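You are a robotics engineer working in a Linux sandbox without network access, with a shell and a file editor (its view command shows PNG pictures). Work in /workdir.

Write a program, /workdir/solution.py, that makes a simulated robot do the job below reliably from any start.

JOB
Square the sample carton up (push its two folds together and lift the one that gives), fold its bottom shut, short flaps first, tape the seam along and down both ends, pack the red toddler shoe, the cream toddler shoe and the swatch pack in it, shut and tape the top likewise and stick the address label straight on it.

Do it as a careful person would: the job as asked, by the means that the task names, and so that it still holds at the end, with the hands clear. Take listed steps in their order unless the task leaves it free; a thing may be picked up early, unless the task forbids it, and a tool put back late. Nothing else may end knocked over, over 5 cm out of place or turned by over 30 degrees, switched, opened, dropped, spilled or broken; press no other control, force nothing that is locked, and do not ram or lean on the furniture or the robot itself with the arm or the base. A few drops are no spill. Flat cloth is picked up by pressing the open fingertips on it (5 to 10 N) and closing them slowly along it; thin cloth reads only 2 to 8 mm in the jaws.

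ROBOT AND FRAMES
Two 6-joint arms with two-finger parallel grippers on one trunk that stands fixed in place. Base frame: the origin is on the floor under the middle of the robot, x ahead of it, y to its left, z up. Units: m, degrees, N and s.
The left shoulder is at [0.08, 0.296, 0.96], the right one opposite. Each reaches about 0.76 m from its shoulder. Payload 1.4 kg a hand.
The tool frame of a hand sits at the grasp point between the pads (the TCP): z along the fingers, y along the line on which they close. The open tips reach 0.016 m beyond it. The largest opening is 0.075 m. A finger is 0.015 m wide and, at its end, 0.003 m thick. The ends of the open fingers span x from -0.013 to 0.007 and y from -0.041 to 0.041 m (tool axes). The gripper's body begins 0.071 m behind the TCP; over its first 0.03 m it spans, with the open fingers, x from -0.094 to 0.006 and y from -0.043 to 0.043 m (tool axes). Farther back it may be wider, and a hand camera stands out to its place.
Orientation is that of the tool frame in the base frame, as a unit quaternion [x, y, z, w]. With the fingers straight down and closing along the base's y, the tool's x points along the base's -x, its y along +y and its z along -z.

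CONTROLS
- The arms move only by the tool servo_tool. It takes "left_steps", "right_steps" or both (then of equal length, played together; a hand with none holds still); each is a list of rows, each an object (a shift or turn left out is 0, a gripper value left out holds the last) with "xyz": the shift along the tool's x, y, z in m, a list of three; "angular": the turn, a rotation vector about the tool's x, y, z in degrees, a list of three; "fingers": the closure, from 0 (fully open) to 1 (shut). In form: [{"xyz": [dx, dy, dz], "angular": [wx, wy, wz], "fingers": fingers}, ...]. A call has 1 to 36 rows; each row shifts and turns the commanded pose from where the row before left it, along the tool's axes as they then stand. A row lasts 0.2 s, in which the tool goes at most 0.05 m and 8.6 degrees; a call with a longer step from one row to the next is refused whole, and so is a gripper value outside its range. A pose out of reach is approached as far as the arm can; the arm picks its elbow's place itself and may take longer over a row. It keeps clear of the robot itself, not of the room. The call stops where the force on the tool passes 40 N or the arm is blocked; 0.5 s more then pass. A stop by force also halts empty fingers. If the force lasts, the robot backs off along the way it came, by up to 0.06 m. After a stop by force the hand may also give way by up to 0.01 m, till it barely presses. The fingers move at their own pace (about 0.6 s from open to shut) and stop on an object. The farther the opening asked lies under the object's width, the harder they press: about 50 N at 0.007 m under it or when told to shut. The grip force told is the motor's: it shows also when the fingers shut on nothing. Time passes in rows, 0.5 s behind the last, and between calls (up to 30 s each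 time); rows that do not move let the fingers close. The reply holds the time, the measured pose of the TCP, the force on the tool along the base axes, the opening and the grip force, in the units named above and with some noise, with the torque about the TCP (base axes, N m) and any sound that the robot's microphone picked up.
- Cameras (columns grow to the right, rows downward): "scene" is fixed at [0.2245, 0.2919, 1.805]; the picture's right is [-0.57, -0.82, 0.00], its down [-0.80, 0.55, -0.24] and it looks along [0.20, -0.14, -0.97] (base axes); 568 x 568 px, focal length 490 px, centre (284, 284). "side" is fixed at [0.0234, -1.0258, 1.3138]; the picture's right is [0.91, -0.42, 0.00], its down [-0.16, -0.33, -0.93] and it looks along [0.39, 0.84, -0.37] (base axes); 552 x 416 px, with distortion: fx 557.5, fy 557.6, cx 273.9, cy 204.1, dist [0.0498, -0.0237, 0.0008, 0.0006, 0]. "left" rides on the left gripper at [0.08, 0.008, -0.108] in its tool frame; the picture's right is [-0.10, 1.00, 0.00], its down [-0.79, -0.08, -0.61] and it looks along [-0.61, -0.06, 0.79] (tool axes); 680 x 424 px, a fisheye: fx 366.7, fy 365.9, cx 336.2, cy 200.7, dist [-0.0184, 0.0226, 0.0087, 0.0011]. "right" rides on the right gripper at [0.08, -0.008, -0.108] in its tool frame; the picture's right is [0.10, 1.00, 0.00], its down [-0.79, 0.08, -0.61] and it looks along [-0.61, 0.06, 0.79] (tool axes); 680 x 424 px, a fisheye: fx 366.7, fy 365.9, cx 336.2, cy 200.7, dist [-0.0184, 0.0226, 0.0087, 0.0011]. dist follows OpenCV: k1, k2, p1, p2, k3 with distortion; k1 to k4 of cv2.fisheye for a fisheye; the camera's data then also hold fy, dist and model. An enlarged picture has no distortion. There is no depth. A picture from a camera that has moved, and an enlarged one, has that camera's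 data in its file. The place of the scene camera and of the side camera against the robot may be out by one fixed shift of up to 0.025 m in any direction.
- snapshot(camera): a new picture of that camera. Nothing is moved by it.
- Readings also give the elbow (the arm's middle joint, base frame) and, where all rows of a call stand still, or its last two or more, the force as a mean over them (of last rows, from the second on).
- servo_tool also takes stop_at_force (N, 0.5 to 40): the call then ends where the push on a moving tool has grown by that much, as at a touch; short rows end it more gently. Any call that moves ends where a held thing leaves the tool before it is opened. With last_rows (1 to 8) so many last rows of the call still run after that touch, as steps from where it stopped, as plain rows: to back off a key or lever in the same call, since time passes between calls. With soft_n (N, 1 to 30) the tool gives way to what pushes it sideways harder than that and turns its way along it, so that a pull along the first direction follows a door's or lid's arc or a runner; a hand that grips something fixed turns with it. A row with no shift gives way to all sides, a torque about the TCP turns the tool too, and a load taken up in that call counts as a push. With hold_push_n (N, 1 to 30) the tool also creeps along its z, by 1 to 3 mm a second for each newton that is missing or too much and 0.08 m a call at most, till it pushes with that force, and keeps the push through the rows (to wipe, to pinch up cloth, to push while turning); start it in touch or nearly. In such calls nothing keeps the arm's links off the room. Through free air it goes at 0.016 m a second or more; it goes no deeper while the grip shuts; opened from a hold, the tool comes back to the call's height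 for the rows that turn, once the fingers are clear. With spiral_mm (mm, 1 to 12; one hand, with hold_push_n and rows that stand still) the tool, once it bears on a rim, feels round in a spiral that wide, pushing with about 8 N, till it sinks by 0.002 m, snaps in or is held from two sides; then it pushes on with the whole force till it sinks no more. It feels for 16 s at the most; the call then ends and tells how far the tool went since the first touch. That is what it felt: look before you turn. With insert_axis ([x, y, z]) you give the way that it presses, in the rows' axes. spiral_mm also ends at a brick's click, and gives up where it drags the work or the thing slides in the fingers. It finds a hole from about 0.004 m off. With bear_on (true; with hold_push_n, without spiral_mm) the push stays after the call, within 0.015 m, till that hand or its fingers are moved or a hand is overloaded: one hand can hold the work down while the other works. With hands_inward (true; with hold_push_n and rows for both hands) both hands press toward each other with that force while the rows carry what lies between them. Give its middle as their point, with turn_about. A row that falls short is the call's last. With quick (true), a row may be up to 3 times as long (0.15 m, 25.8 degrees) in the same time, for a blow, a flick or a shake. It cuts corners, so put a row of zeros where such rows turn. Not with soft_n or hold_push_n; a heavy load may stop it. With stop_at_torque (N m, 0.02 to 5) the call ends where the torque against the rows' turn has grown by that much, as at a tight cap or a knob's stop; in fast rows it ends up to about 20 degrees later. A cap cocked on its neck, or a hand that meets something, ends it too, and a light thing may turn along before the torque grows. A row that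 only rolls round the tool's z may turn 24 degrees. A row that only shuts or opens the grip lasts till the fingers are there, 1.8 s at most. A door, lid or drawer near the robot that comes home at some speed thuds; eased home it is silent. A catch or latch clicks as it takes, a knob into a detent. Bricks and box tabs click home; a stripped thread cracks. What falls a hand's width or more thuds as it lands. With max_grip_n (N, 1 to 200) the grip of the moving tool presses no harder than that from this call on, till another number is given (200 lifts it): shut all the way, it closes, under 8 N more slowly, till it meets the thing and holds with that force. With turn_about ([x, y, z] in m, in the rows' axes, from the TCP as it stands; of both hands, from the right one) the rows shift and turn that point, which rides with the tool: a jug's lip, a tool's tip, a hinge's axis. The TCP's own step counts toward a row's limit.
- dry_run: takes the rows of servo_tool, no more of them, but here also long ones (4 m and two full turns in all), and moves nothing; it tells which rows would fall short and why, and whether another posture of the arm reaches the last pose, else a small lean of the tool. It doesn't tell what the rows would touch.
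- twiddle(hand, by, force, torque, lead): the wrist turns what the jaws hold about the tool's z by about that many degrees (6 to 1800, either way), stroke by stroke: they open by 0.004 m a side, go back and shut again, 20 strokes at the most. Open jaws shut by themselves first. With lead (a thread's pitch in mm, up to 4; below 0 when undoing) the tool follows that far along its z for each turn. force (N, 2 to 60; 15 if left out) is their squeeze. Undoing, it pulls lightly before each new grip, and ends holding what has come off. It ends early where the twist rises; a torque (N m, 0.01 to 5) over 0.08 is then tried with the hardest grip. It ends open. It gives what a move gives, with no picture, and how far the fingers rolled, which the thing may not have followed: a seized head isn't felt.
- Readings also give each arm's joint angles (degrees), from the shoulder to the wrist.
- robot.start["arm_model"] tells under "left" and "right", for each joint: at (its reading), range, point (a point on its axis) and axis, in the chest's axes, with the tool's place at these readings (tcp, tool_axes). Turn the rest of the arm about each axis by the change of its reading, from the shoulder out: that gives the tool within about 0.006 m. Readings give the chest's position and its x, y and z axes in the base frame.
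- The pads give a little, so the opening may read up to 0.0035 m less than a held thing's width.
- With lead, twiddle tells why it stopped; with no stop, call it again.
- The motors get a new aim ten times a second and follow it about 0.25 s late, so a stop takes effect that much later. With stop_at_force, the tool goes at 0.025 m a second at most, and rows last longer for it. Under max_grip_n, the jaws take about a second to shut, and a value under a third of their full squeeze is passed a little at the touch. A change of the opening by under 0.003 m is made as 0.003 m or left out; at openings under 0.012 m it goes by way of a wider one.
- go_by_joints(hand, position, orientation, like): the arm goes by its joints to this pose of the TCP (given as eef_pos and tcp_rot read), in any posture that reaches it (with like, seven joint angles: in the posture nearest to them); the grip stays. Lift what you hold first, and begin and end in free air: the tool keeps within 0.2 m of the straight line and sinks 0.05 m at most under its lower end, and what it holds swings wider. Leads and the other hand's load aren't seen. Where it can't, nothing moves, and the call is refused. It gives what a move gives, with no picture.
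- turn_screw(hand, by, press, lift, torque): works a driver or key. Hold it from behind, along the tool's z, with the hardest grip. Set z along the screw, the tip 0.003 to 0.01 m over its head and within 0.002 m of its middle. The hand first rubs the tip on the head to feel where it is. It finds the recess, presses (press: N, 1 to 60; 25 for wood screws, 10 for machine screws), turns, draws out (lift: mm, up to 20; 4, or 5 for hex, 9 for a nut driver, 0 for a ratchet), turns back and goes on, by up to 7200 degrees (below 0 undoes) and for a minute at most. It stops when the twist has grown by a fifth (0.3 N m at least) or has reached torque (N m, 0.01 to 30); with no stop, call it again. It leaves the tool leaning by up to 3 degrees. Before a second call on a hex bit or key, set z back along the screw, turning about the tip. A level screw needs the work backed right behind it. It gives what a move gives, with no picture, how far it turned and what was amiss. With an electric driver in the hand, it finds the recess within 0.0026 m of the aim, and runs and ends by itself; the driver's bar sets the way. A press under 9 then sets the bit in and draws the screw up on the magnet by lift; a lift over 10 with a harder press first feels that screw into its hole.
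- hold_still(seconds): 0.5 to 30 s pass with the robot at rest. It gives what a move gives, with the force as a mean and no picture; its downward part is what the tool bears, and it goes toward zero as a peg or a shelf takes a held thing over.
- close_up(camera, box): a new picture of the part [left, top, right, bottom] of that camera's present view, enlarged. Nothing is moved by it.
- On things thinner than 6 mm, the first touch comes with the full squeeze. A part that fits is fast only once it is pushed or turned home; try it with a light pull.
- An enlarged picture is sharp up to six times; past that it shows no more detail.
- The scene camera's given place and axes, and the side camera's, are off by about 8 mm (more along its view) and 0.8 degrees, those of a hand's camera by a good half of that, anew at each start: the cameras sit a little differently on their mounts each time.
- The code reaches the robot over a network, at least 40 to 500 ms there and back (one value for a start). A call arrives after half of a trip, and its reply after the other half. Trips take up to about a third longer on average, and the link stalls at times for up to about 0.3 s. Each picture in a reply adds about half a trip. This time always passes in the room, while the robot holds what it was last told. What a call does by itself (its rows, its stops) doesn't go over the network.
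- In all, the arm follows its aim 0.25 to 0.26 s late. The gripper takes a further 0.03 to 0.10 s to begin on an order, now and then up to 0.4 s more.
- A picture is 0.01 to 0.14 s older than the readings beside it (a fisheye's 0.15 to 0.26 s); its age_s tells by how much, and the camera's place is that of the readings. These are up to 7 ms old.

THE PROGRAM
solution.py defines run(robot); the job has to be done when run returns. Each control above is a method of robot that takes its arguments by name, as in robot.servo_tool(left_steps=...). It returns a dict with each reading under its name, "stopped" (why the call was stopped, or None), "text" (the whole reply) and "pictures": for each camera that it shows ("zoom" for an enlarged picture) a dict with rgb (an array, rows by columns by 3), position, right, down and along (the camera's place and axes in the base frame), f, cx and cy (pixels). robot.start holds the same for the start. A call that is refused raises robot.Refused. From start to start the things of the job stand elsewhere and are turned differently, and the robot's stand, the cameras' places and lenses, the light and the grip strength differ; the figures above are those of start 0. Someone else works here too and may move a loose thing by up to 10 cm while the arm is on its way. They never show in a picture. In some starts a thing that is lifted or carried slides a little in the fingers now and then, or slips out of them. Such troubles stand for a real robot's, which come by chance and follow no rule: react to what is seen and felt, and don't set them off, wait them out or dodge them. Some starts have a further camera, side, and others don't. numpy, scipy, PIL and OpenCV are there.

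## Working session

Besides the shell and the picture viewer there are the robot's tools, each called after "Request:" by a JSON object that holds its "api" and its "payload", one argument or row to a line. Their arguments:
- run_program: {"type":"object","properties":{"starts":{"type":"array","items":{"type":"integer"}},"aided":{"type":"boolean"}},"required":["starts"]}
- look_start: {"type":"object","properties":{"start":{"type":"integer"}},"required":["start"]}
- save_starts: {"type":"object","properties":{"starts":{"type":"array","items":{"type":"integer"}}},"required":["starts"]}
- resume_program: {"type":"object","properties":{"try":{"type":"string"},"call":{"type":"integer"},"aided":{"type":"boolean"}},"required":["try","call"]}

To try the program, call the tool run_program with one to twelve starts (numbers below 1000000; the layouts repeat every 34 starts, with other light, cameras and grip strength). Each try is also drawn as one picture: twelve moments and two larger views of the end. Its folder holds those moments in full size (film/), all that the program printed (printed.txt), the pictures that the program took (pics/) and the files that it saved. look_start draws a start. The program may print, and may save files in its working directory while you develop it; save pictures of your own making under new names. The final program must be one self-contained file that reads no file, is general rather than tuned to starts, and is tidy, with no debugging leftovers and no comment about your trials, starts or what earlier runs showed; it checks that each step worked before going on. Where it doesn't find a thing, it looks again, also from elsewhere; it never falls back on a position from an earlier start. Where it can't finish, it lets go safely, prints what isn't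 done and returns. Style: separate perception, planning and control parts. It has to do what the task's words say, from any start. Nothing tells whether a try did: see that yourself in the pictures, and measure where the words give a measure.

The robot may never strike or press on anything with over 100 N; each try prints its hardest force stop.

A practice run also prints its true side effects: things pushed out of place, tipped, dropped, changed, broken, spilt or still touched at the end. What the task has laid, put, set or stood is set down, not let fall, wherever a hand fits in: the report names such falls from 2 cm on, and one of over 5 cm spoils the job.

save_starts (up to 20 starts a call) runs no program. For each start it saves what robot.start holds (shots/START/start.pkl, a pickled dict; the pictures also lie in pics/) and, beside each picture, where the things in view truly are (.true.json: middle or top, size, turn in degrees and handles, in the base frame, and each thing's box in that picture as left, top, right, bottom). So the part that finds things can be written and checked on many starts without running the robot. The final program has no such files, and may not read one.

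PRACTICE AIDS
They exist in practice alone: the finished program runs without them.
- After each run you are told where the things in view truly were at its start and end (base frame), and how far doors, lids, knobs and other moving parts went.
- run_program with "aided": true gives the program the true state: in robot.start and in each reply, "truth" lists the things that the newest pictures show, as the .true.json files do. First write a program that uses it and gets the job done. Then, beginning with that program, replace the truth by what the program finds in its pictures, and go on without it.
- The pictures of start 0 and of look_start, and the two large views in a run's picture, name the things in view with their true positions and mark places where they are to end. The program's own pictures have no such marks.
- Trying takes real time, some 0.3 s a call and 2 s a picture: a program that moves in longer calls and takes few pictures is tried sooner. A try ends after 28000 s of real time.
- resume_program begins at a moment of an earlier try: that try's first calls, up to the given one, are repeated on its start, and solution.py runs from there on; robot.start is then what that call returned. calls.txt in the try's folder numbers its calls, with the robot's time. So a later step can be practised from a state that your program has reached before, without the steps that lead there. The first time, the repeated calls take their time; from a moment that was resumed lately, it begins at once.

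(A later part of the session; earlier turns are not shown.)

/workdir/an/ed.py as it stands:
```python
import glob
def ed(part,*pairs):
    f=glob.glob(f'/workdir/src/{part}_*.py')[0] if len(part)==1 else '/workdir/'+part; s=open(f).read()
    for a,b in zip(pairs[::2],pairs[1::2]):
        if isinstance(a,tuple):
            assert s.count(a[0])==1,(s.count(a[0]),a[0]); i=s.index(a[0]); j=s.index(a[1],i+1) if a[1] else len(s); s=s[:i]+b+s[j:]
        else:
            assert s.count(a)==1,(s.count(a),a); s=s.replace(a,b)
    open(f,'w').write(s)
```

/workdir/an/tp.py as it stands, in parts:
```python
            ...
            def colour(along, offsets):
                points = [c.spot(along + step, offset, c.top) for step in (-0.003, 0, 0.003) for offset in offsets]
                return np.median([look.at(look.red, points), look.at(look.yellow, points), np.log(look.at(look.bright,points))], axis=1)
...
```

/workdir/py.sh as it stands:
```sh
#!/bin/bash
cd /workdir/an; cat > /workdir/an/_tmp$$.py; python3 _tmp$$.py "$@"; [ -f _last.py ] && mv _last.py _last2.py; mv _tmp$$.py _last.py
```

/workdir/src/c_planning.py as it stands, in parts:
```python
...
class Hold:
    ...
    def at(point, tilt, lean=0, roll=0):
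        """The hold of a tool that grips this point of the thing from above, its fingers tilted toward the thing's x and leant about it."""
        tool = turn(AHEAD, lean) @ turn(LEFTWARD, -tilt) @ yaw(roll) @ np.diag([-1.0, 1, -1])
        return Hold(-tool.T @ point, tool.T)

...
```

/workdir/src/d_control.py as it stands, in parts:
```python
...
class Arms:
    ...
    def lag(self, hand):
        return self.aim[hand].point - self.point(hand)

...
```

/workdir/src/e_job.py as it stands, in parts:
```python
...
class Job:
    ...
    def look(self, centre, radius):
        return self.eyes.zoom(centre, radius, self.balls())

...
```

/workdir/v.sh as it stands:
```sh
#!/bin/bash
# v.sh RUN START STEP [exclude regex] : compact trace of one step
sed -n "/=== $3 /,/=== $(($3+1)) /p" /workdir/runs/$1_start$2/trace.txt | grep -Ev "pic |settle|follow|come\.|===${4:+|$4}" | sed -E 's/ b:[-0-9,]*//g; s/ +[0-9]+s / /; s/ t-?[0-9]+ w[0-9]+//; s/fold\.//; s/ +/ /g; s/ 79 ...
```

```bash
cd /workdir; ./py.sh <<'E'
from ed import ed
ed('b',"return np.median([look.at(look.red, points), look.at(look.yellow, points)], axis=1)\n\n    return [np.linalg.norm(colour(along, (-0.014","return np.median([look.at(look.red, points), look.at(look.yellow, points), np.log(look.at(look.bright, points)) / 2], axis=1)\n\n    return [np.linalg.norm(colour(along, (-0.014")
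ed('e',"        self.flaps_free &= 'rip' not in heard\n","","            if np.linalg.norm(arms.lag('left')) > most_lag:\n","            self.flaps_free &= 'rip' not in heard\n            if np.linalg.norm(arms.lag('left')) > most_lag:\n")
E
W=170 ./v.sh 075 135 8 "xxx" | head -70; sed -n '/^def plan_pack/,/^def label_on/p' src/c_planning.py; sed -n 1,176p src/c_planning.py
```

```text
 SEE swatch pack [629 353] 126.4 err [-18 -4] 0.4 BAD
239 handle.SQUEEZE l[-1 5 -6]f7 r[1 -2 1]f7 c[433 -123] h85 t:0,0,1,- 
240 handle.WORK l[-4 6 -6]f7 r[2 -1 0]f7 c[398 -88] h88 
241 handle.EASE l[2 -2 3] r[-1 1 -2] c[399 -88] h89 t:0,0,-,- 
242 handle.GO l[0 -2 1] r[-2 1 -2] t:0,0,1,0 
 SEE carton 0.2s [383 -89] -90.4 err [-16 -1] 0.6 BAD
 PLAN strain 0.04
249 grasp.GRASP l[-8 -3 -18] t:-,0,-,- 
!! Trying again: the fingers do not get round the swatch pack.
250 draw_back.let_go l[-2 1 2] r[0 -3 1] 
 SEE carton 0.1s [383 -89] -90.3 
 SEE swatch pack [679 419] 128.1 err [-19 -5] 0.1 BAD
 PLAN strain 0.19
260 grasp.GRASP l[-3 -3 -7] t:-,-,-,- 
263 grip left 0.000 -> 0.0000 ('swatch pack', True, 'in tool', '[-8 34 36]', 'at', '[708 426 752]', 123.0, 0)
265 grip left 0.075 -> 0.0750 ('swatch pack', True, 'in tool', '[-8 61 44]', 'at', '[732 441 752]', 112.0, 0)
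266 release l[4 -3 15] 
!! Trying again: the fingers missed the swatch pack.
267 draw_back.let_go l[-3 1 -12] r[-1 -1 0] 
 SEE carton 0.2s [383 -89] -90.3 
 SEE swatch pack [714 436] 111.3 err [-18 -5] -0.7 BAD
276 draw_near.WORK l[4 -3 16] 
 SEE swatch pack [652 427] 111.6 err [-18 -5] -0.4 BAD
 PLAN strain 0.06
284 grasp.GRASP l[-2 -4 -15] 
!! Trying again: the fingers do not get round the swatch pack.
285 draw_back.let_go l[-4 -2 -4] r[0 2 1] 
 SEE carton 0.1s [383 -89] -90.3 
 SEE swatch pack [652 427] 111.6 err [-18 -5] -0.4 BAD
 PLAN strain 0.22
295 grasp.GRASP l[-6 -3 -13] 
!! Trying again: the fingers do not get round the swatch pack.
296 draw_back.let_go l[3 0 12] r[0 -4 2] 
 SEE carton 0.1s [383 -89] -90.3 
 SEE swatch pack [652 427] 111.6 err [-18 -5] -0.4 BAD
 PLAN strain 0.06
306 grasp.GRASP l[-3 -4 -13] 
309 grip left 0.000 -> 0.0000 ('swatch pack', True, 'in tool', '[2 31 37]', 'at', '[676 434 752]', 111.0, 0)
311 grip left 0.075 -> 0.0750 ('swatch pack', True, 'in tool', '[1 35 34]', 'at', '[676 434 752]', 111.0, 0)
312 release l[1 -2 12] 
!! Trying again: the fingers missed the swatch pack.
313 draw_back.let_go l[0 2 -3] r[-2 -1 0] 
 SEE carton 0.1s [383 -89] -90.4 
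 SEE swatch pack [658 429] 111.1 err [-18 -5] 0.1 BAD
 PLAN strain 0.06
323 grasp.GRASP l[5 2 1] 
325 grip left 0.000 -> 0.0000 ('swatch pack', True, 'in tool', '[1 39 34]', 'at', '[695 439 752]', 110.0, 0)
327 grip left 0.075 -> 0.0750 ('swatch pack', True, 'in tool', '[2 58 37]', 'at', '[711 445 752]', 108.0, 0)
328 release l[1 1 13] 
TROUBLE the fingers missed the swatch pack
!! FAILED 8 pack the swatch pack GivenUp(Missed('the fingers missed the swatch pack'))
def plan_pack(carton, bench, name, spot, heelward, sway, movable=False):
    """Takes a thing by its sides and sets it down lengthwise in the carton, at spot = (along, across).
    If the hand has to be more upright in there than at the grip, one end lands first and the thing swivels in the jaws."""
    def build(carton, flip, tilt, inner_tilt, lean, grip, level, inset):
        thing = bench.things[name].moved(0, 0, flip)
        length, _, height = thing.SIZE
        hold = Hold.at(np.array([grip * cos_sin(flip)[0], 0, max(0.004, 0.021 - height / 2)]), tilt)
        middle = bench.things[name].spot(0, sway, TABLE + height / 2 + 0.03 * abs(cos_sin(lean)[1]))
        taken = hold.aim(middle, thing.axes @ turn(AHEAD, lean), opening=FULL_OPENING)
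        upward = unit(UP - taken.axes[:, 2])

        def inside(up, opening=0.0):
            along = np.interp(up, (0.008, 0.03, 0.06, 0.125, 0.155), spot[0] - np.array([0, 0.004, inset, inset, 0.035]))
            across = spot[1] * np.interp(up, (0.06, 0.12), (1, 0.3))
            axes = carton.axes @ turn(LEFTWARD, tilt - inner_tilt - np.interp(up, (0.14, 0.2), (0, level)))
            return hold.aim(carton.spot(along, across, TABLE + 2 * BOARD + height / 2 + up), axes, opening=opening)

        clear = 0.205 + length / 2 * abs(cos_sin(tilt - inner_tilt - level)[1])
        phases = {'reach': [taken.shifted(upward * 0.1), taken.shifted(upward * 0.06)],
                  'grasp': [taken.shifted(upward * 0.025), taken],
                  'lift': [taken.shifted(UP * 0.02, opening=0), taken.shifted(upward * 0.1, opening=0)],
                  'over': [inside(clear)],
                  'lower': [inside(up) for up in (0.155, 0.125, 0.095, 0.06, 0.03, 0.008)],
                  'set': [inside(0)],
                  'go': [inside(up, thing.GRIPPED[1] + 0.003) for up in (0.005, 0.03, 0.06, 0.125, 0.155, 0.2)]}
        load = hold.balls([(x, 0, 0, height / 2 + 0.008) for x in np.linspace(-1, 1, 4) * (length / 2 - 0.015)])
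        outside, within = np.split(balls_at('left', sum(phases.values(), []))[:, len(FINGER_BALLS):], [6])
        return Stroke({phase: {'left': path} for phase, path in phases.items()}, load=load, result=hold,
                      gaps=[*gap_to_boxes(outside, [carton.hollow()]), *gap_to_boxes(within, carton.surround()) + 0.006])

    return cheapest(tune(partial(build, flip=flip), carton, bench, movable, [name], tilt=(0, 14, 42, 2), inner_tilt=(3, 20, 32),
                         lean=(-22, 0, 22, 3), grip=np.subtract(bench.things[name].GRIPS, heelward), level=(0, 0, 25),
                         inset=(0.004, 0.022, 0.024)) for flip in (0, 180))


# --- The label ---

PINCH = np.array([-0.003, 0, 0.012])


def label_on(carton, along, across=-0.039, turned=0.0):

# ======================================================================================================
# PLANNING
# ======================================================================================================

# --- Room for the arms ---

FINGER_BALLS = np.array([(x, side * y, z, radius) for x, y, z, radius in (
    (-0.003, 0, 0.008, 0.005), (0, 0.002, -0.02, 0.006), (-0.035, 0.003, -0.02, 0.006),
    (-0.002, 0.008, -0.055, 0.01), (-0.065, 0.008, -0.055, 0.01)) for side in (1, -1)])
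HAND_BALLS = np.array([(x, y, -0.087, 0.016) for x in (-0.08, -0.044, -0.008) for y in (-0.029, 0.029)]
                      + [(-0.044, 0, -0.13, 0.033), (-0.044, 0, -0.17, 0.04), (0.04, 0, -0.122, 0.012), (0.092, 0, -0.124, 0.024)])
LINK_RADII = (0.038, 0.048, 0.042, 0.04, 0.044, 0.075, 0.05, 0.05, 0.045, 0.042, 0.042)
NO_BALLS = np.zeros((0, 4))
TRUNK = Box(np.array([0, 0, 0.66]), EYE, (0.165, 0.435, 0.205))
MAST = Box(np.array([-0.06, 0, 1.3]), EYE, (0.056, 0.056, 0.5))
ROUND_TRUNK = replace(TRUNK, half=(0.185, 0.45, 0.225))
SHOULDERS = np.array([(0.08, 0.3 * side, z, 0.064) for side in (1, -1) for z in (0.88, 0.92, 0.96)])
UNSEEN_THINGS = Box(np.array([0.55, 0, TABLE]), EYE, (0.35, 0.7, 0.08))
JOINT_MARGIN, CLEARANCE = 7, 0.014
FINGERS_DOWN = np.array([[0, -1, 0], [-1, 0, 0], [0, 0, -1.0]])


def arm_balls(hand, joints, opening, load=NO_BALLS):
    """Balls (x, y, z, radius) round an arm, from its fingertips to its shoulder, and round what it holds."""
    tcp, axes, elbow, forearm_end = forward(hand, joints)
    local = np.vstack([FINGER_BALLS, HAND_BALLS, load])
    spread = np.r_[np.resize((0.5, -0.5), len(FINGER_BALLS)), np.zeros(len(local) - len(FINGER_BALLS))][:, None] * LEFTWARD
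    tool = tcp[..., None, :] + (local[:, :3] + np.asarray(opening)[..., None, None] * spread) @ np.swapaxes(axes, -1, -2)
    wrist, swing = tcp - axes @ WRIST_TO_TCP, turn(UP, -SIDE[hand] * np.asarray(joints)[..., 0])[..., 1]
    links = [wrist + np.cross(wrist - forearm_end, swing) * 0.73]
    links += [elbow + (forearm_end - elbow) * share + np.cross(forearm_end - elbow, swing) * bulge
              for share, bulge in ((1, 0), (0.8, 0.03), (0.6, 0.06), (0.4, 0.07), (0.19, 0.11), (0, 0))]
    links += [elbow + (arm_base(hand) - elbow) * share for share in (0.25, 0.5, 0.75, 1)]
    centres = np.concatenate([tool, np.stack(links, -2)], -2)
    return np.concatenate([centres, np.broadcast_to(np.r_[local[:, 3], LINK_RADII], centres.shape[:-1])[..., None]], -1)


def balls_at(hand, aims):
    joints, _ = inverse(hand, np.array([aim.tcp for aim in aims]), np.array([aim.axes for aim in aims]))
    return arm_balls(hand, joints, [aim.opening for aim in aims])


def gap_to_boxes(balls, boxes):
    return np.min([(box.distance(balls[..., :3]) - balls[..., 3]).min(-1) for box in boxes] + [np.ones(balls.shape[:-2])], axis=0)


def gap_between(first, second):
    apart = np.linalg.norm(first[..., :, None, :3] - second[..., None, :, :3], axis=-1)
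    return (apart - first[..., :, None, 3] - second[..., None, :, 3]).min((-1, -2), initial=1)


def gap_to_robot_and_table(balls):
    outer = balls[..., len(FINGER_BALLS):-9, :]
    return np.min([(outer[..., 2] - outer[..., 3]).min(-1) - TABLE, gap_to_boxes(balls[..., :-9, :], [TRUNK]), gap_to_boxes(balls, [MAST]),
                   gap_between(balls[..., :-8, :], SHOULDERS), gap_between(balls[..., :-9, :], balls[..., -4:, :]) - 0.015], axis=0)


@dataclass
class Bench:
    """What stands on the table, the table's front edge as (slope, offset), and how deep its middle is free."""
    edge: tuple
    things: dict
    depth: float = 0.42

    def beyond_edge(self, points):
        return points[..., 0] - np.polyval(self.edge, points[..., 1])

    def boxes(self, *but):
        slope, offset = self.edge
        back = Placed(np.array([offset, 0, TABLE]), -heading_of((1, slope))).block((self.depth, 1), (-0.3, 0.1), 0, 0.15)
        return [back] + [box for name, thing in self.things.items() if name not in but for box in thing.boxes()]

    def room_for(self, carton):
        """How far the carton keeps from the other things, and its footing from the table's edge."""
        flat = isinstance(carton, FlatCarton)
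        length, width = (carton.HALF, HEIGHT / 2) if flat else (LENGTH / 2, HEIGHT / 2 if carton.lying else WIDTH / 2)
        footing = carton.block((-length, length), (-width, width), 0, 0).corners()
        width += FLAP * (flat or carton.lying)
        outline = edge_points([carton.block((-length, length), (-width, width), 0.02, 0.02)])
        return [self.beyond_edge(footing).min(), min(box.distance(outline).min() for box in self.boxes()) + (0.006 if flat else -0.01)]


@dataclass
class Stroke:
    """The phases of a piece of work, each with the hands' paths.

    All of a hand but its first `bare` balls keeps off the boxes of the `work`, with a margin that is smaller by `snug`.
    """
    phases: dict
    work: list = ()
    bare: int = len(FINGER_BALLS)
    snug: float = 0.0
    load: np.ndarray = field(default_factory=NO_BALLS.copy)
    gaps: list = ()
    result: object = None
    place: object = None
    strain: float = 0.0
    cost: float = 0.0

    @property
    def sound(self):
        return self.strain < 0.8

    def reaches(self, *names):
        """Whether these phases keep clear of the arms' limits."""
        return all(inverse(hand, aim.tcp, aim.axes)[1] > 2 for name in names for hand, path in self.phases[name].items() for aim in path)

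    def tracks(self):
        """Each hand's aims through all phases, in step."""
        tracks = {hand: [] for paths in self.phases.values() for hand in paths}
        for paths in self.phases.values():
            count = max(len(path) for path in paths.values())
            for hand, track in tracks.items():
                path = paths.get(hand) or track[-1:] or next(later[hand][:1] for later in self.phases.values() if hand in later)
                track += path + path[-1:] * (count - len(path))
        return tracks

    def strains(self, boxes):
        """For each aim and each limit: 0 while the margin is kept, 1 at the limit."""
        slacks, gaps, arms = [], [self.gaps], []
        for hand, track in self.tracks().items():
            joints, slack = inverse(hand, np.array([aim.tcp for aim in track]), np.array([aim.axes for aim in track]))
            balls = arm_balls(hand, joints, [aim.opening for aim in track], self.load if hand == 'left' else NO_BALLS)
            own = np.concatenate([balls[:, :len(FINGER_BALLS) + len(HAND_BALLS)], balls[:, -len(LINK_RADII):]], axis=1)
            slacks.append(slack)
            gaps += [gap_to_boxes(own, boxes), gap_to_boxes(own[:, self.bare:], self.work) + self.snug, gap_to_robot_and_table(own)]
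            arms.append(balls)
        if len(arms) == 2:
            gaps.append(gap_between(*arms) - 0.004)
        return np.concatenate([1 - np.concatenate(slacks) / JOINT_MARGIN, 1 - np.concatenate(gaps) / CLEARANCE]).clip(0)


def tune(build, place, bench, movable=False, but=(), **ranges):
    """The stroke build(place, **values) that best keeps its margins.

    Each range is (low, liked, high) or (low, liked, high, weight). With `movable`, the place is sought too.
    """
    if movable:
        ranges.update(dx=(-0.15, 0, 0.15), dy=(-0.15, 0, 0.15), turned=(-50, 0, 50))
    low, liked, high, weight = np.array([(*span, 1)[:4] for span in ranges.values()], float).T
    boxes = bench.boxes(*but)

    def stroke_for(x):
        values = dict(zip(ranges, low + x * (high - low)))
        spot = place.moved(values.pop('dx'), values.pop('dy'), values.pop('turned')) if movable else place
        stroke = build(spot, **values)
        return replace(stroke, place=spot, gaps=[*stroke.gaps, *(bench.room_for(spot) if movable else ())])

    start = np.clip((liked - low) / (high - low), 0.005, 0.995)
    best = least_squares(lambda x: np.r_[stroke_for(x).strains(boxes), weight * (x - start)], start,
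                         bounds=(0, 1), max_nfev=22, ftol=0.01, xtol=0.002)
    stroke = stroke_for(best.x)
    return replace(stroke, strain=stroke.strains(boxes).max(), cost=best.cost)


def cheapest(strokes):
    return min(strokes, key=lambda stroke: stroke.cost)


def best_place(plan, carton, bench):
    """Where the carton should stand for a plan and can be brought to, with the stroke that goes with it."""
    def rated(heading, ahead=0.0):
        stroke = plan(carton.moved(ahead, 0, wrap(heading - carton.heading)), bench, movable=True)
        way = np.r_[(stroke.place.centre - carton.centre)[:2], stroke.place.heading - carton.heading]
        rooms = np.array([bench.room_for(carton.moved(*way * share))[1] for share in np.linspace(0, 1, 7)])
        squeeze = max(min(rooms[0], CLEARANCE) - rooms.min(), 0) / CLEARANCE
        return replace(stroke, cost=stroke.cost + np.sum((way / (0.3, 0.3, 70)) ** 2) + 3 * squeeze ** 2)

    best = cheapest(map(rated, (np.clip(carton.heading, -100, -80), -115, -62)))
    for ahead, heading in itertools.product((0.02, -0.03), (-80, -103, -70)):
        if best.strain > 0.6:
            best = cheapest([best, rated(heading, ahead)])
    return best
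```

```bash
cd /workdir; cat src/d_control.py; sed -n 420,590p src/b_perception.py
```

```text
# ======================================================================================================
# CONTROL
# ======================================================================================================

JOINT_FRICTION = np.array([0.33, 0.9, 0.85, 0.85, 0.8, 0.85])
JOINT_STIFFNESS = np.radians([80, 80, 80, 10, 10, 10.0])
ROWS_PER_CALL, ROW_SHIFT, ROW_TURN = 36, 0.049, 8.5
SLIGHT_LACK = 0.022


class Blocked(Trouble):
    """A move ended before its last row."""


class Arms:
    """Drives the soft arms: each command leads its aim by what joint friction, pushes and loads take away."""

    def __init__(self, robot):
        self.robot = robot
        self.reading = robot.start
        self.heard = ''
        self.error = {hand: (np.zeros(6), ZERO) for hand in SIDE}
        self.command, self.doubt, self.sense, self.aim = {}, {}, {}, {}
        for hand in SIDE:
            self.aim[hand] = Aim(ZERO, EYE, self.opening(hand))
            self._restart(hand)

    def read_pose(self, hand):
        return np.array(self.reading[hand + '_eef_pos']), Rotation.from_quat(self.reading[hand + '_tcp_rot']).as_matrix()

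    def pose(self, hand):
        """Pose of the tool, with the measured error of the readings taken out."""
        offsets, shift = self.error[hand]
        tcp, axes, _, _ = forward(hand, self.joints(hand) + offsets)
        return tcp + shift, axes

    def point(self, hand):
        """Where the aimed point of the tool has got to."""
        tcp, axes = self.pose(hand)
        return tcp + axes @ self.aim[hand].at

    def lag(self, hand):
        return self.aim[hand].point - self.point(hand)

    def joints(self, hand):
        return np.delete(self.reading[hand + '_joint angles'], 2)

    def true_joints(self, hand):
        """The joint angles with which a flawless arm would have the tool's pose."""
        return inverse(hand, *self.pose(hand))[0]

    def correct(self, error):
        """Takes up each arm's measured joint offsets and shift."""
        self.error = error
        for hand in SIDE:
            tcp, axes = self.pose(hand)
            self.aim[hand] = Aim(tcp, axes, self.aim[hand].opening, at=ZERO)

    def opening(self, hand):
        return self.reading[hand + '_grip_width']

    def wait(self, seconds):
        self.reading = self.robot.hold_still(seconds=seconds)

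    def grip(self, hand, opening, force=200):
        self.aim[hand] = replace(self.aim[hand], opening=opening)
        self.reading = self.robot.servo_tool(**{hand + '_steps': [{'fingers': 1 - opening / FULL_OPENING}]}, max_grip_n=force)
        self.doubt[hand] += 9 * ('out of reach' in self.reading['text'])

    def settle(self, *hands):
        """Takes out what free hands still lack of their aims."""
        for _ in range(2):
            late = [hand for hand in hands if np.linalg.norm(self.lag(hand)) > 0.0025]
            for hand in late:
                self.doubt[hand] += 3
            if late:
                self.move({hand: [self.aim[hand]] for hand in late})

    def relieve(self, hand):
        """Raises a hand until it no longer presses on what it has set down, so that it does not lunge when it opens."""
        for _ in range(5):
            if self.reading[hand + '_contact_force'][2] > 6.5:
                self.work({hand: [self.aim[hand].shifted(UP * 0.006)]})

    def where(self, hand):
        """The aim at which the hand would rest where it is."""
        return replace(self.aim[hand], point=self.point(hand), axes=self.pose(hand)[1], push=ZERO)

    def work(self, paths, step=0.012, swing=5):
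        """Moves hands that are in touch with something."""
        self.move(paths, step, swing, free=False)

    def move(self, paths, step=0.03, swing=7, free=True):
        """Takes the hands through their lists of aims in step with each other."""
        self.heard = ''
        for _ in range(4):
            paths = self._play(self._sample(paths, step, swing), free)
            if not paths:
                return
        raise Blocked('the fingers keep catching')

    def _play(self, fine, free):
        """Gives the aims that remain if the robot stops because open fingers have lost touch with the work."""
        leads = {hand: self._lead(hand, aims, free) for hand, aims in fine.items()}
        poses = {hand: list(zip(*forward(hand, lead[0])[:2], [aim.opening for aim in fine[hand]])) for hand, lead in leads.items()}
        goals = [dict(zip(poses, together)) for together in zip(*poses.values())]
        done = 0
        while done <= len(goals):
            rows = list(itertools.islice(self._rows(goals + goals[-1:], done), ROWS_PER_CALL))
            played, lost = self._send([row for _, row in rows])
            done = (math.floor if played == ROWS_PER_CALL else math.ceil)(rows[played - 1][0])
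            if lost and not fine.get(lost, [self.aim[lost]])[-1].opening:
                raise Blocked('what the fingers held has left them')
            if lost:
                return {hand: aims[min(done, len(aims)) - 1:] for hand, aims in fine.items()}
        for hand, (commands, expected, sense) in leads.items():
            self.aim[hand], self.sense[hand] = fine[hand][-1], sense
            self.doubt[hand] += 0.25
            if free and np.allclose(self.command[hand][0], poses[hand][-1][0]):
                self._reckon(hand, *forward(hand, commands[-1] + self.joints(hand) - expected)[:2])
        return None

    def _reckon(self, hand, tcp, axes):
        """Draws the command, which is known only as a sum of rows, toward the one that the readings point to."""
        old_tcp, old_axes = self.command[hand]
        off = max(np.linalg.norm(tcp - old_tcp) / 0.02, angle_between(old_axes, axes) / 6)
        doubt = self.doubt[hand] + 3 * (off > 0.5)
        trust = doubt / (doubt + 1) / max(off, 1)
        self.command[hand], self.doubt[hand] = (old_tcp + (tcp - old_tcp) * trust, slerp(old_axes, axes, trust)), doubt * (1 - trust)

    def _rows(self, goals, first):
        """Poses no more than a row apart, each with the number of goals that are reached by then."""
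        last = dict(self.command)
        for index in range(first, len(goals)):
            legs = {hand: (*last[hand][:2], *pose) for hand, pose in goals[index].items()}
            count = math.ceil(max(max(np.linalg.norm(p1 - p0) / ROW_SHIFT, angle_between(r0, r1) / ROW_TURN, 1)
                                  for p0, r0, p1, r1, _ in legs.values()))
            for share in np.arange(1, count + 1) / count:
                yield index + share, {hand: (p0 + (p1 - p0) * share, slerp(r0, r1, share), opening)
                                      for hand, (p0, r0, p1, r1, opening) in legs.items()}
            last = goals[index]

    def _send(self, rows):
        """One call. Tells how many rows were played, for a row that falls short is the last, and which hand lost its hold."""
        before, steps = [self.command] + rows, {hand + '_steps': [] for hand in rows[0]}
        for last, row in zip(before, rows):
            for hand, (tcp, axes, opening) in row.items():
                back = last[hand][1].T
                steps[hand + '_steps'].append({'xyz': (back @ (tcp - last[hand][0])).tolist(), 'angular': rotvec(back @ axes).tolist(),
                                               'fingers': float(np.clip(1 - opening / FULL_OPENING, 0, 1))})
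        self.reading = self.robot.servo_tool(**steps)
        text, reason = self.reading['text'], self.reading['stopped']
        self.heard += ' '.join(line for line in text.splitlines() if 'heard' in line)
        if reason:
            for hand in SIDE:
                self._restart(hand)
            lost = re.search(r'row (\d+) \((left|right) hand\): the held thing left', reason)
            if not lost:
                raise Blocked(reason)
            return int(lost[1]), lost[2]
        short = re.findall(r'(left|right) hand out of reach.*?row (\d+).*?short by ([\d.]+) m', text)
        played = min([int(row) for _, row, _ in short] + [len(rows)])
        self.command = {**self.command, **{hand: pose[:2] for hand, pose in rows[played - 1].items()}}
        for hand, _, lack in short:
            (p0, r0), (p1, r1) = before[played - 1][hand][:2], self.command[hand]
            back = min((float(lack) + 1e-4) / (np.linalg.norm(p1 - p0) + 1e-4), 1)
            self.command[hand], self.doubt[hand] = (p1 + (p0 - p1) * back, slerp(r1, r0, back)), 9.0
        if any(float(lack) > SLIGHT_LACK for _, _, lack in short):
            self.aim = {hand: self.where(hand) for hand in SIDE}
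            raise Blocked('the aim is out of reach')
        return played, None

    def _restart(self, hand):
        """Takes up the place where the hand stands as its command."""
        self.command[hand], self.doubt[hand], self.sense[hand] = self.read_pose(hand), 9.0, np.zeros(6)
        self.aim[hand] = self.where(hand)

    def _sample(self, paths, step, swing):
        fine = {hand: [self.aim[hand]] for hand in paths}
        for index in range(max(len(path) for path in paths.values())):
            legs = {hand: (fine[hand][-1], path[min(index, len(path) - 1)]) for hand, path in paths.items()}
            count = max(max(np.linalg.norm(goal.tcp - start.tcp) / step, angle_between(start.axes, goal.axes) / swing,
                            np.linalg.norm(goal.push - start.push) / 4, abs(goal.weight - start.weight) / 0.5, 1)
                        for start, goal in legs.values())
            count = math.ceil(count - 1e-3)
            for hand, (start, goal) in legs.items():
                fine[hand] += [start.toward(goal, (row + 1) / count) for row in range(count)]
        return fine

    def _lead(self, hand, aims, free):
        """Joint commands for the aims, where the joints should then end, and which way each last turned."""
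        offsets, shift = self.error[hand]
        wanted = inverse(hand, np.array([aim.tcp - shift for aim in aims]), np.array([aim.axes for aim in aims]))[0] - offsets
        wanted = wanted.clip(JOINT_LOW + 1, JOINT_HIGH - 1)
        expected, sense, commands = self.joints(hand) if free else wanted[0], self.sense[hand], []
        for index, aim in enumerate(aims):
            change = wanted[max(index, 1)] - expected
            moving = np.abs(change) > (0.12 if free else 0.03)
            sense = np.where(moving, np.sign(change), sense)
            if index:
                expected = np.where(moving, wanted[index], expected)
            lift = UP * aim.weight
            wrench = np.r_[aim.push + lift, np.cross(aim.axes @ aim.at, aim.push) + np.cross(aim.axes @ aim.weight_at, lift)]
            give = jacobian(hand, wanted[index]).T @ wrench / JOINT_STIFFNESS if wrench.any() else 0
            commands.append(np.clip(expected + JOINT_FRICTION * sense + give, JOINT_LOW + 0.3, JOINT_HIGH - 0.3))
        return np.array(commands), expected, sense
            free_end = look.view.silhouette([label.block((0.025, 0.1), (-0.07, 0.07), 0.074, 0.076)])
            shown = copy.copy(look)
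            shown.hidden = look.hidden | free_end
            x, agreement = shown.fit(~part, lambda x: nudged(label, x).sheet(), 3, reach=0.006)
            if agreement > 0.75:
                return nudged(label, x)
    return None


def find_label_on_carton(look, carton):
    """The label on the shut carton, or None, and the carton, which may have been nudged."""
    x, agreement = look.fit(filled(look.clean(look.brown, 0.002, 0.005)), lambda x: nudged(carton, x).boxes(), 3)
    carton = nudged(carton, x) if agreement > 0.55 else carton
    height = carton.top - TABLE
    top = look.view.silhouette([carton.block((-LENGTH / 2, LENGTH / 2), (-WIDTH / 2 - BOARD, WIDTH / 2 + BOARD), height, height)])
    mask = look.clean(look.clean(top & (look.red + look.yellow < 0.18) & (look.bright > 0.5), gaps=0.004), 0.004)
    for _, place, *_ in look.patches(mask, carton.top + 0.002, 0.003):
        label = Label(place.centre, carton.heading)
        x, agreement = look.fit(mask, lambda x: nudged(label, x).sheet(), 3)
        if agreement > 0.55:
            return nudged(label, x), carton
    return None, carton


def is_background(views):
    """Whether a point of the tool shows the table in a hand's first view and card in its second, rather than a held thing."""
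    first, second = (cv2.getRectSubPix(view.rgb, (15, 9), view.project(point).tolist()).mean((0, 1)) + 4 for view, point in views)
    red, _, blue = second / first
    return first[2] > 0.5 * np.percentile(views[0][0].rgb[..., 2], 90) and blue < 0.6 and red > 1.2 * blue


def find_table_edge(look):
    """The table's front edge, as x = slope * y + offset: the line along which its bright top meets something darker."""
    lines = np.array(list(itertools.product(np.arange(-0.3, 0.3, 0.015), np.arange(0.14, 0.42, 0.004))))
    ys = np.arange(-0.6, 0.6, 0.02)
    points = (lines[:, :1] * ys + lines[:, 1:])[..., None] * AHEAD + ys[:, None] * LEFTWARD + TABLE * UP
    inner, outer = (look.at(look.bright, points + AHEAD * step) for step in (0.011, -0.003))
    return tuple(lines[(np.log(inner / outer).clip(0, 0.2) * (inner > 0.6)).mean(1).argmax()])


def find_fingertips(looks, camera):
    """The open fingertips in a hand's camera (placed in the tool frame): the top of what is dark in all of its looks."""
    fingers = morph(np.max([look.bright for look in looks], axis=0) < 0.42, cv2.MORPH_OPEN, 1)
    expected = camera.project(Calibration.FINGERTIPS)
    rows, columns = np.nonzero(np.any([part for part in itertools.islice(blobs(fingers), 2) if part[-60:].any()] or [fingers], axis=0))
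    tips = []
    for column, _ in expected:
        near = np.abs(columns - column) < 70
        if not near.any():
            return None
        end = near & (rows < rows[near].min() + 3)
        tips.append((columns[end].mean(), rows[near].min() - 0.5))
    return np.array(tips) if np.abs(tips - expected).max() < 65 else None


class Calibration:
    """Finds the errors of the arms' readings and of the cameras' places from the flat carton's outline in many looks."""
    FINGERTIPS = np.array([[0.005, -0.039, 0.016], [0.005, 0.039, 0.016]])
    FLAT_SPREAD = [0.03, 0.03, 3]
    SCENE_SPREAD = [0.014] * 3 + [0.6] * 3 + [1]
    HAND_SPREAD = [0.45, 0.25, 0.4, 2.3, 1.6, 2.0] + [0.0063] * 3 + [0.003, 0.003, 0.0075] + [0.35] * 3 + [1]

    def __init__(self, flat, scene_look, hand_looks):
        """hand_looks holds for each hand a list of (look, joint angles)."""
        self.start, self.scene_look, self.hand_looks = flat, scene_look, hand_looks
        self.spread = np.array(self.FLAT_SPREAD + self.SCENE_SPREAD + self.HAND_SPREAD * 2)
        self.cameras, self.tips = {}, {}
        for hand, looks in hand_looks.items():
            view, (tcp, axes, _, _) = looks[0][0].view, forward(hand, looks[0][1])
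            self.cameras[hand] = view.placed(axes.T @ (view.origin - tcp), axes.T @ view.axes)
            self.tips[hand] = find_fingertips([look for look, _ in looks], self.cameras[hand])
        self.looks = [scene_look] + [look for hand in SIDE for look, _ in hand_looks[hand]]
        self._unpack(np.zeros(len(self.spread)))
        self.distances = [signed_distance(self._carton_mask(look)) for look in self.looks]

    def _carton_mask(self, look):
        expected = look.view.silhouette(self.start.boxes())
        mask = morph(morph(look.card, cv2.MORPH_OPEN, 3), cv2.MORPH_CLOSE, 5)
        return np.any([part for part in itertools.islice(blobs(mask), 4) if expected[part].mean() > 0.4] or [mask], axis=0)

    def _unpack(self, x):
        flat, scene, *hands = np.split(x * self.spread, (3, 10, 26))
        self.flat = self.start.moved(*flat)
        self.scene_error = scene[:3], from_rotvec(scene[3:6])
        view = self.scene_look.view
        self.views = [view.placed(view.origin + scene[:3], self.scene_error[1] @ view.axes)]
        self.arm_error, self.mount_error, self.tip_misfit, self.spills = {}, {}, [], [scene[6]]
        for hand, values in zip(SIDE, hands):
            offsets, shift, slide, twist, spill = np.split(values, (6, 9, 12, 15))
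            self.spills += [*spill] * len(self.hand_looks[hand])
            self.arm_error[hand] = offsets, shift
            camera = self.cameras[hand]
            camera = camera.placed(camera.origin + camera.axes @ slide, camera.axes @ from_rotvec(twist))
            self.mount_error[hand] = camera.origin - self.cameras[hand].origin, camera.axes @ self.cameras[hand].axes.T
            tcps, frames, _, _ = forward(hand, np.array([joints for _, joints in self.hand_looks[hand]]) + offsets)
            self.views += [camera.placed(tcp + shift + axes @ camera.origin, axes @ camera.axes) for tcp, axes in zip(tcps, frames)]
            if self.tips[hand] is not None:
                self.tip_misfit.append((camera.project(self.FINGERTIPS) - self.tips[hand]).ravel() / 2)

    def solve(self):
        """Sets flat, scene_error, arm_error and mount_error; gives the share of all outlines that agrees."""
        x = np.zeros(len(self.spread))
        covers = [signed_distance(morph(look.dark, cv2.MORPH_OPEN, 5) | look.hidden) for look in self.looks]
        for scale, weight in ((40, 0.05), (20, 0.1), (8, 0.25), (3, 0.4), (1.5, 0.25)):
            points = edge_points(self.flat.boxes())
            chosen = [outline_of(view, self.flat.boxes()) & (sample(cover, view.project(points)) > min(scale, 15) + 3)
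                      for view, cover in zip(self.views, covers)]

            def misfit(x):
                self._unpack(x)
                points = edge_points(self.flat.boxes())
                return np.concatenate([sample(distance, view.project(points[seen])) + spill
                                       for view, distance, spill, seen in zip(self.views, self.distances, self.spills, chosen)])

            def residuals(x):
                off = misfit(x)
                return np.concatenate([weight * off / np.sqrt(1 + (off / scale) ** 2), *self.tip_misfit, x])

            x = least_squares(residuals, x, max_nfev=8, ftol=2e-3).x
            off = misfit(x)
        return float(np.mean(np.abs(off) < 2.5))


class Eyes:
    """Takes the pictures, with the measured errors of the cameras' places taken out."""

    def __init__(self, robot):
        self.robot = robot
        self.scene = View(robot.start['pictures']['scene'])
        self.white = table_white(self.scene)
        self.scene_error = ZERO, EYE
        self.mount_error = {hand: (ZERO, EYE) for hand in SIDE}

    def overview(self, balls):
        self.scene = View(self.robot.snapshot(camera='scene')['pictures']['scene'])
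        self.white = table_white(self.scene)
        return Look(self._righted(self.scene), self.white, balls)

    def zoom(self, centre, radius, balls):
        view = self._righted(self.scene)
        middle, half = view.project(centre), radius / view.pixel_size(centre)
        size = np.array(view.rgb.shape[1::-1])
        box = np.r_[np.clip(middle - half, 0, size - 20), np.clip(middle + half, 20, size)].round().astype(int)
        return Look(self._righted(View(self.robot.close_up(camera='scene', box=box.tolist())['pictures']['zoom'])), self.white, balls)

    def as_read(self, hand):
        """A hand camera's look, from where the readings put it."""
        view = View(self.robot.snapshot(camera=hand)['pictures'][hand])
        return Look(view, table_white(view))

    def hand_view(self, hand, pose, read_pose):
        (tcp, axes), (read_tcp, read_axes), (slide, twist) = pose, read_pose, self.mount_error[hand]
        view = View(self.robot.snapshot(camera=hand)['pictures'][hand])
        return view.placed(tcp + axes @ (read_axes.T @ (view.origin - read_tcp) + slide), axes @ twist @ read_axes.T @ view.axes)

    @staticmethod
    def from_above(view):
        """A hand camera's look, redrawn as if that camera looked straight down."""
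        down = View(dict(rgb=view.rgb, position=view.origin, right=-LEFTWARD, down=-AHEAD, along=-UP, f=420, cx=360, cy=360))
        pixels = view.project(down.on_level(np.indices((720, 720)).T, TABLE))
        down.rgb = cv2.remap(view.rgb, pixels.astype(np.float32), None, cv2.INTER_LINEAR)
        return Look(down, table_white(view))

    def _righted(self, view):
        shift, twist = self.scene_error
        return view.placed(view.origin + shift, twist @ view.axes)
```

```bash
cd /workdir/an; cat > ge.py <<'E'
import re,glob,sys,numpy as np
for d in [d for r in sys.argv[1:] for d in sorted(glob.glob('../runs/%s_start*'%r))]:
    last={}; out=[]
    for l in open(d+'/trace.txt'):
        m=re.match(r'\s+SEE (swatch pack|red shoe|cream shoe) \[(\S+) (\S+)\] (\S+) err \[(\S+) (\S+)\]',l)
        if m: last[m[1]]=np.array([float(x) for x in m.groups()[1:]])
        m=re.match(r"\s*\d+ grip left 0.000 -> (\S+) \('(swatch pack|red shoe|cream shoe)', True, 'in tool', '\[(.*?)\]', 'at', '\[(\S+) (\S+) (\S+)\]",l)
        if m and m[2] in last:
            s=last[m[2]]; true=s[:2]-s[3:]; now=np.array([float(m[4]),float(m[5])]); a=np.radians(s[2]); ac=np.array([-np.sin(a),np.cos(a)])
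            rad=true-(80,296); R=np.linalg.norm(rad); ac*=np.sign(ac@rad)
            out.append('%s R%d c%.1f %+3d%s'%(m[2][0],R/10,ac@rad/R,(now-true)@ac,'!'*(float(m[1])<.01)))
    if out: print(d[9:11],d[17:],'e%+d'%list(last.values())[0][3],' | '.join(out))
E
python3 ge.py 062 064 072 075
```

```text
62 100 e-3 s R37 c0.5  -1 | r R38 c0.2  +3 | c R23 c1.0  +0
62 101 e-12 s R57 c0.9  -4 | r R33 c0.0  -7 | c R34 c0.4  -5
62 102 e-1 s R44 c0.8 -12 | r R32 c0.1 +50! | r R28 c0.1  +1 | c R39 c0.9  -5
62 103 e+11 s R46 c0.4 +12 | r R28 c0.0  +8 | c R27 c0.5  -4
62 78 e+6 s R54 c0.4  +0 | r R23 c0.0  -1 | c R40 c0.8  -1
62 85 e+1 s R55 c1.0  +4 | r R41 c0.1  +3 | c R39 c0.9  -1
62 88 e+11 s R55 c0.2  -7 | r R44 c0.1  -4 | c R40 c0.2  -1
62 97 e+9 s R41 c1.0  +1 | r R21 c0.2  +0 | c R28 c0.7  +0
62 99 e-4 s R42 c0.2  -8 | r R32 c0.2  -3
64 104 e+2 s R57 c0.5  +9 | r R36 c0.0  +2 | c R35 c1.0  +6
64 105 e+5 s R41 c1.0  +3 | r R26 c0.2  +4 | c R33 c0.9  +7
64 106 e+6 s R59 c0.1  +3 | r R45 c0.2  +0 | c R50 c0.5  -1
64 107 e+4 s R50 c0.8  -1 | r R34 c0.3  -3 | c R30 c0.1  +3
64 108 e-2 s R29 c0.1  -3 | r R34 c0.0  +0 | c R41 c1.0  -2
64 109 e-9 s R55 c0.8  +0 | r R38 c0.3  +0 | c R35 c0.4 -23 | c R29 c0.1  +3
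64 111 e-8 s R29 c0.1  -7 | r R30 c0.0  -3! | r R23 c0.3  -3 | c R48 c0.2  -6
64 112 e+4 s R54 c0.4 +18! | s R60 c0.4  +0 | r R23 c0.1  -5 | c R40 c0.8  -2
64 89 e-1 s R47 c0.0 +14 | r R30 c0.0  -8 | c R40 c0.4 +23
64 98 e-9 s R56 c1.0  -2 | r R32 c0.8  +0 | c R55 c0.1 -10
64 99 e-3 s R42 c0.2  -6 | r R32 c0.5  -2 | c R61 c0.2  +8
72 124 e-8 s R46 c0.1  +5 | r R27 c1.0  -3 | c R46 c0.6 -29! | c R44 c0.6  -2 | c R43 c0.6  -7
72 125 e+7 s R45 c0.8  +0 | r R30 c0.1  +0 | c R30 c0.9  +0
72 126 e+0 s R44 c1.0  +0 | r R32 c0.0  -3 | c R33 c1.0 -65! | c R30 c0.9  -1
72 127 e-1 s R48 c0.5  -3 | s R48 c0.5  -5 | s R47 c0.4  -1 | r R32 c0.3 +11 | c R30 c0.9  +6
72 128 e-3 s R50 c0.3  +7 | r R26 c0.0  +2 | c R30 c0.7  -3
72 129 e+10 s R52 c0.1  +3 | r R28 c0.1  -1 | c R31 c0.6  +7
72 130 e+1 s R53 c0.9  -2 | r R31 c0.2  -6 | c R41 c0.1  +2
72 132 e+4 s R56 c1.0 +50!
72 133 e+0 s R42 c0.2  -6 | r R32 c0.3  -3 | c R61 c0.2 +10
72 134 e-3 s R37 c0.5  -2 | r R38 c0.2  +0 | c R23 c1.0  -2
75 135 e-16 s R63 c0.9  +9! | s R60 c1.0  +6! | s R61 c1.0 +19!
75 136 e+8 s R44 c0.7  +1 | r R32 c0.1  -3 | c R38 c0.9  -4
75 137 e+14 s R46 c0.4  +9 | r R28 c0.0  +5 | c R27 c0.6  -5
75 138 e-8 s R57 c0.5  +2 | r R36 c0.1  +1 | c R35 c1.0  -2
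75 139 e+5 s R41 c1.0  +5 | r R26 c0.2  +4 | c R33 c0.9  +5
75 140 e+10 s R59 c0.1  +9 | r R45 c0.2  +7 | c R50 c0.5  -5
75 141 e+11 s R50 c0.8 +93! | s R56 c0.8  +3 | r R34 c0.3  -6 | c R30 c0.1  +8
75 142 e+0 s R29 c0.1  -1 | r R34 c0.0  +0 | c R41 c1.0  -1
75 143 e-3 s R55 c0.8  -2 | s R53 c0.8 -13 | r R38 c0.3  -6 | r R37 c0.6  -6 | c R35 c0.4  +8
75 144 e+8 s R40 c0.1  -8 | r R24 c0.2  -3 | c R48 c0.9  +0
75 145 e-11 s R29 c0.1  -4 | r R30 c0.0  +3 | c R48 c0.2  -4
75 146 e+3 s R54 c0.4  -5 | r R23 c0.1  +2 | c R40 c0.8  -3
```

```bash
cd /workdir; for s in 136 137 138 139 140 142 143 144 145 146; do echo $s $(grep 'label over' runs/075_start$s/trace.txt | sed -E 's/.*label over (\[[^]]*\]) z(-?[0-9]+) t[0-9]+ dh (\S+) true dh (\S+).*/\1z\2 \3\/\4 |/'); done; sed -n '/^PINCH/,$p' src/c_planning.py; W=150 ./v.sh 075 137 15
```

```text
136 [2 -38]z19 4.2/4.0 | [-6 -46]z19 1.2/2.0 | [-3 -45]z1 -0.7/0.1 | [-4 -45]z0 -0.7/0.0 |
137 [0 -40]z16 3.1/6.1 | [2 -53]z15 3.0/6.1 | [2 -53]z1 4.8/6.1 | [2 -54]z0 4.8/6.1 |
138 [9 -36]z18 3.8/4.5 | [-8 -34]z18 1.1/3.5 | [-9 -32]z1 2.3/2.5 | [-9 -32]z0 2.3/2.5 |
139 [2 -38]z14 8.6/7.5 | [-1 -41]z13 1.7/-0.5 | [2 -42]z0 0.0/-0.1 | [2 -42]z0 -0.1/-0.1 |
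140 [3 -49]z14 -0.3/-1.2 | [-7 -37]z14 -1.0/-0.3 | [-20 -41]z15 -0.4/-0.2 | [-20 -41]z1 -0.1/-0.2 | [-20 -42]z0 0.1/-0.2 |
142 [3 -40]z14 3.9/4.0 | [-7 -43]z15 1.4/1.0 | [-4 -45]z1 1.0/1.0 | [-4 -45]z0 0.9/1.0 |
143 [-9 -32]z13 -0.8/-0.4 | [-7 -32]z1 0.0/0.1 | [-7 -32]z0 0.3/0.1 |
144 [7 -53]z13 8.6/5.9 | [1 -48]z12 2.1/-1.1 | [3 -48]z0 -1.2/-1.4 | [2 -48]z0 -0.9/-1.4 |
145 [-20 -28]z16 1.2/-0.8 | [-16 -33]z1 -0.3/-0.7 | [-16 -33]z0 -0.3/-0.8 |
146 [1 -59]z13 6.4/8.1 | [-4 -43]z14 4.8/5.1 | [-3 -47]z14 2.8/2.1 | [-5 -44]z1 -0.3/0.1 | [-5 -44]z0 -0.2/0.1 |
PINCH = np.array([-0.003, 0, 0.012])


def label_on(carton, along, across=-0.039, turned=0.0):
    return Label(carton.spot(along, across, carton.top + 0.002), carton.heading + turned)


def press_aim(label, hand, pitch, lean, opening, along, up, force=0):
    return Aim(label.spot(along, 0, label.centre[2] + up), hand_axes(label, hand, pitch, lean, 90), opening, -UP * force, OUTER_CORNER)


def plan_label(carton, bench, bite, movable=False):
    """The right hand pinches `bite` of the label's free end and lays it along the near flap; the left one pins it there.
    A label that is pinched askew twists as it is let go. The result tells where to lay it on a carton so that it ends straight."""
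    label = bench.things['label']

    def build(carton, flip, skew, dip, last_dip, along, pitch, lean):
        lay = partial(label_on, along=along, turned=4 * cos_sin(2 * skew)[1])
        laid = lay(carton)
        pin = partial(press_aim, laid, 'left', pitch, lean, 0.0, -0.005)

        def pinch(label, dip, back, up, opening=0.0, force=0):
            c, s = cos_sin(dip)
            way = yaw(skew) @ -label.along
            point = label.spot(label.HALF[0] - bite + 0.006 * abs(cos_sin(skew)[1]), 0.026 * cos_sin(skew)[1], label.centre[2] + up)
            return Aim(point - way * back, tool_axes(way * c - UP * s, y=UP * flip), opening, -UP * force, PINCH)

        phases = {'reach': {'right': [pinch(label, dip, 0.028, 0.05, 0.03), pinch(label, dip, 0.03, 0, 0.03)]},
                  'grasp': {'right': [pinch(label, dip, 0, 0, 0.03)]},
                  'lift': {'right': [pinch(label, dip, 0, up).shifted(label.along * out)
                                     for up, out in ((0.015, 0.01), (0.04, 0.025), (0.11, 0.02))]},
                  'over': {'right': [pinch(laid, dip, 0, 0.1)]},
                  'lay': {'right': [pinch(laid, dip, 0, 0.085), pinch(laid, dip, 0, 0.045), pinch(laid, last_dip, 0, 0.022)]},
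                  'touch': {'right': [pinch(laid, last_dip, 0, 0.01), pinch(laid, last_dip, 0, 0.005, force=1.5)]},
                  'near': {'left': [pin(0.06), pin(0.025)]},
                  'pin': {'left': [pin(0), pin(0, 6)]},
                  'go': {'right': [pinch(laid, last_dip, back, up, 0.011) for back, up in ((0, 0.008), (0.035, 0.008), (0.09, 0.05))]},
                  'unpin': {'left': [pin(0), pin(0.04)]}}
        return Stroke(phases, carton.boxes() + label.boxes()[1:], 6, result=lay)

    return cheapest(tune(partial(build, flip=flip), carton, bench, movable, ['label'], skew=skews, dip=(8, 15, 42, 2), last_dip=(20, 30, 42),
                         along=(-0.01, 0, 0.045), pitch=(0, 10, 30), lean=(15, 35, 45))
                    for flip, skews in ((1, (-90, 0, 40)), (1, (-100, -70, -30)), (-1, (-40, 60, 100))))


def plan_press_label(carton, bench, spot, movable=False):
    """Two fingertips dab the label down from its middle to both ends."""
    def build(carton, hand, lean):
        dab = partial(press_aim, label_on(carton, *spot), hand, 0, lean, 0.04)
        return Stroke({'come': {hand: [dab(0, 0.06), dab(0, 0.025)]},
                       'work': {hand: [dab(along, up, force) for along in (0, -0.022, -0.045, 0.022, 0.045)
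                                       for up, force in ((0.015, 0), (0, 0), (0, 8), (0, 8), (0, 0), (0.015, 0))]},
                       'go': {hand: [dab(0.045, 0.06)]}}, carton.boxes(), 6, result=carton)

    return cheapest(tune(partial(build, hand=hand), carton, bench, movable, lean=(10, 30, 48)) for hand in SIDE)
 SEE label [271 -504] -174.2 err [4 -1] -1.2 
 PLAN strain 0.18
493 grasp.GRASP r[0 -2 -1] c[389 -166] h55 t:90,-,90,90 
494 grip right 0.000 -> 0.0003 ('address label', True, 'in tool', '[-7 9 54]', 'at', '[268 -503 822]', -83.0, 1)
496 lift.stick_label.LIFT r[0 2 -1] H[-7 -17 53] y-81 t35 
501 lay_label_straight.LAY r[-2 -1 -2] c[388 -166] h55 t:90,90,90,90 H[-6 14 56] y-28 t13 
 SEE label over [0 -40] z16 t13 dh 3.1 true dh 6.1 [373 -152] -120.4 err [8 -5] -2.4 
503 lay_label_straight r[1 0 0] H[-4 -13 60] y-28 t36 
504 lay_label_straight.LAY r[2 -2 0] H[-5 15 56] y-28 t12 
 SEE label over [2 -53] z15 t11 dh 3.0 true dh 6.1 [361 -146] -120.6 err [8 -5] -2.6 
506 stick_label.TOUCH r[1 -3 -8]f1 H[-4 18 55] y-28 t6 
511 stick_label.PIN l[1 -2 0]f6 t:89,89,90,90 H[-5 17 55] y-28 t5 
512 grip right 0.011 -> 0.0109 ('address label', True, 'in tool', '[-3 18 55]', 'at', '[352 -140 850]', -28.0, 0)
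513 stick_label.GO r[-2 1 -2] 
514 stick_label.UNPIN l[0 -1 8] 
```

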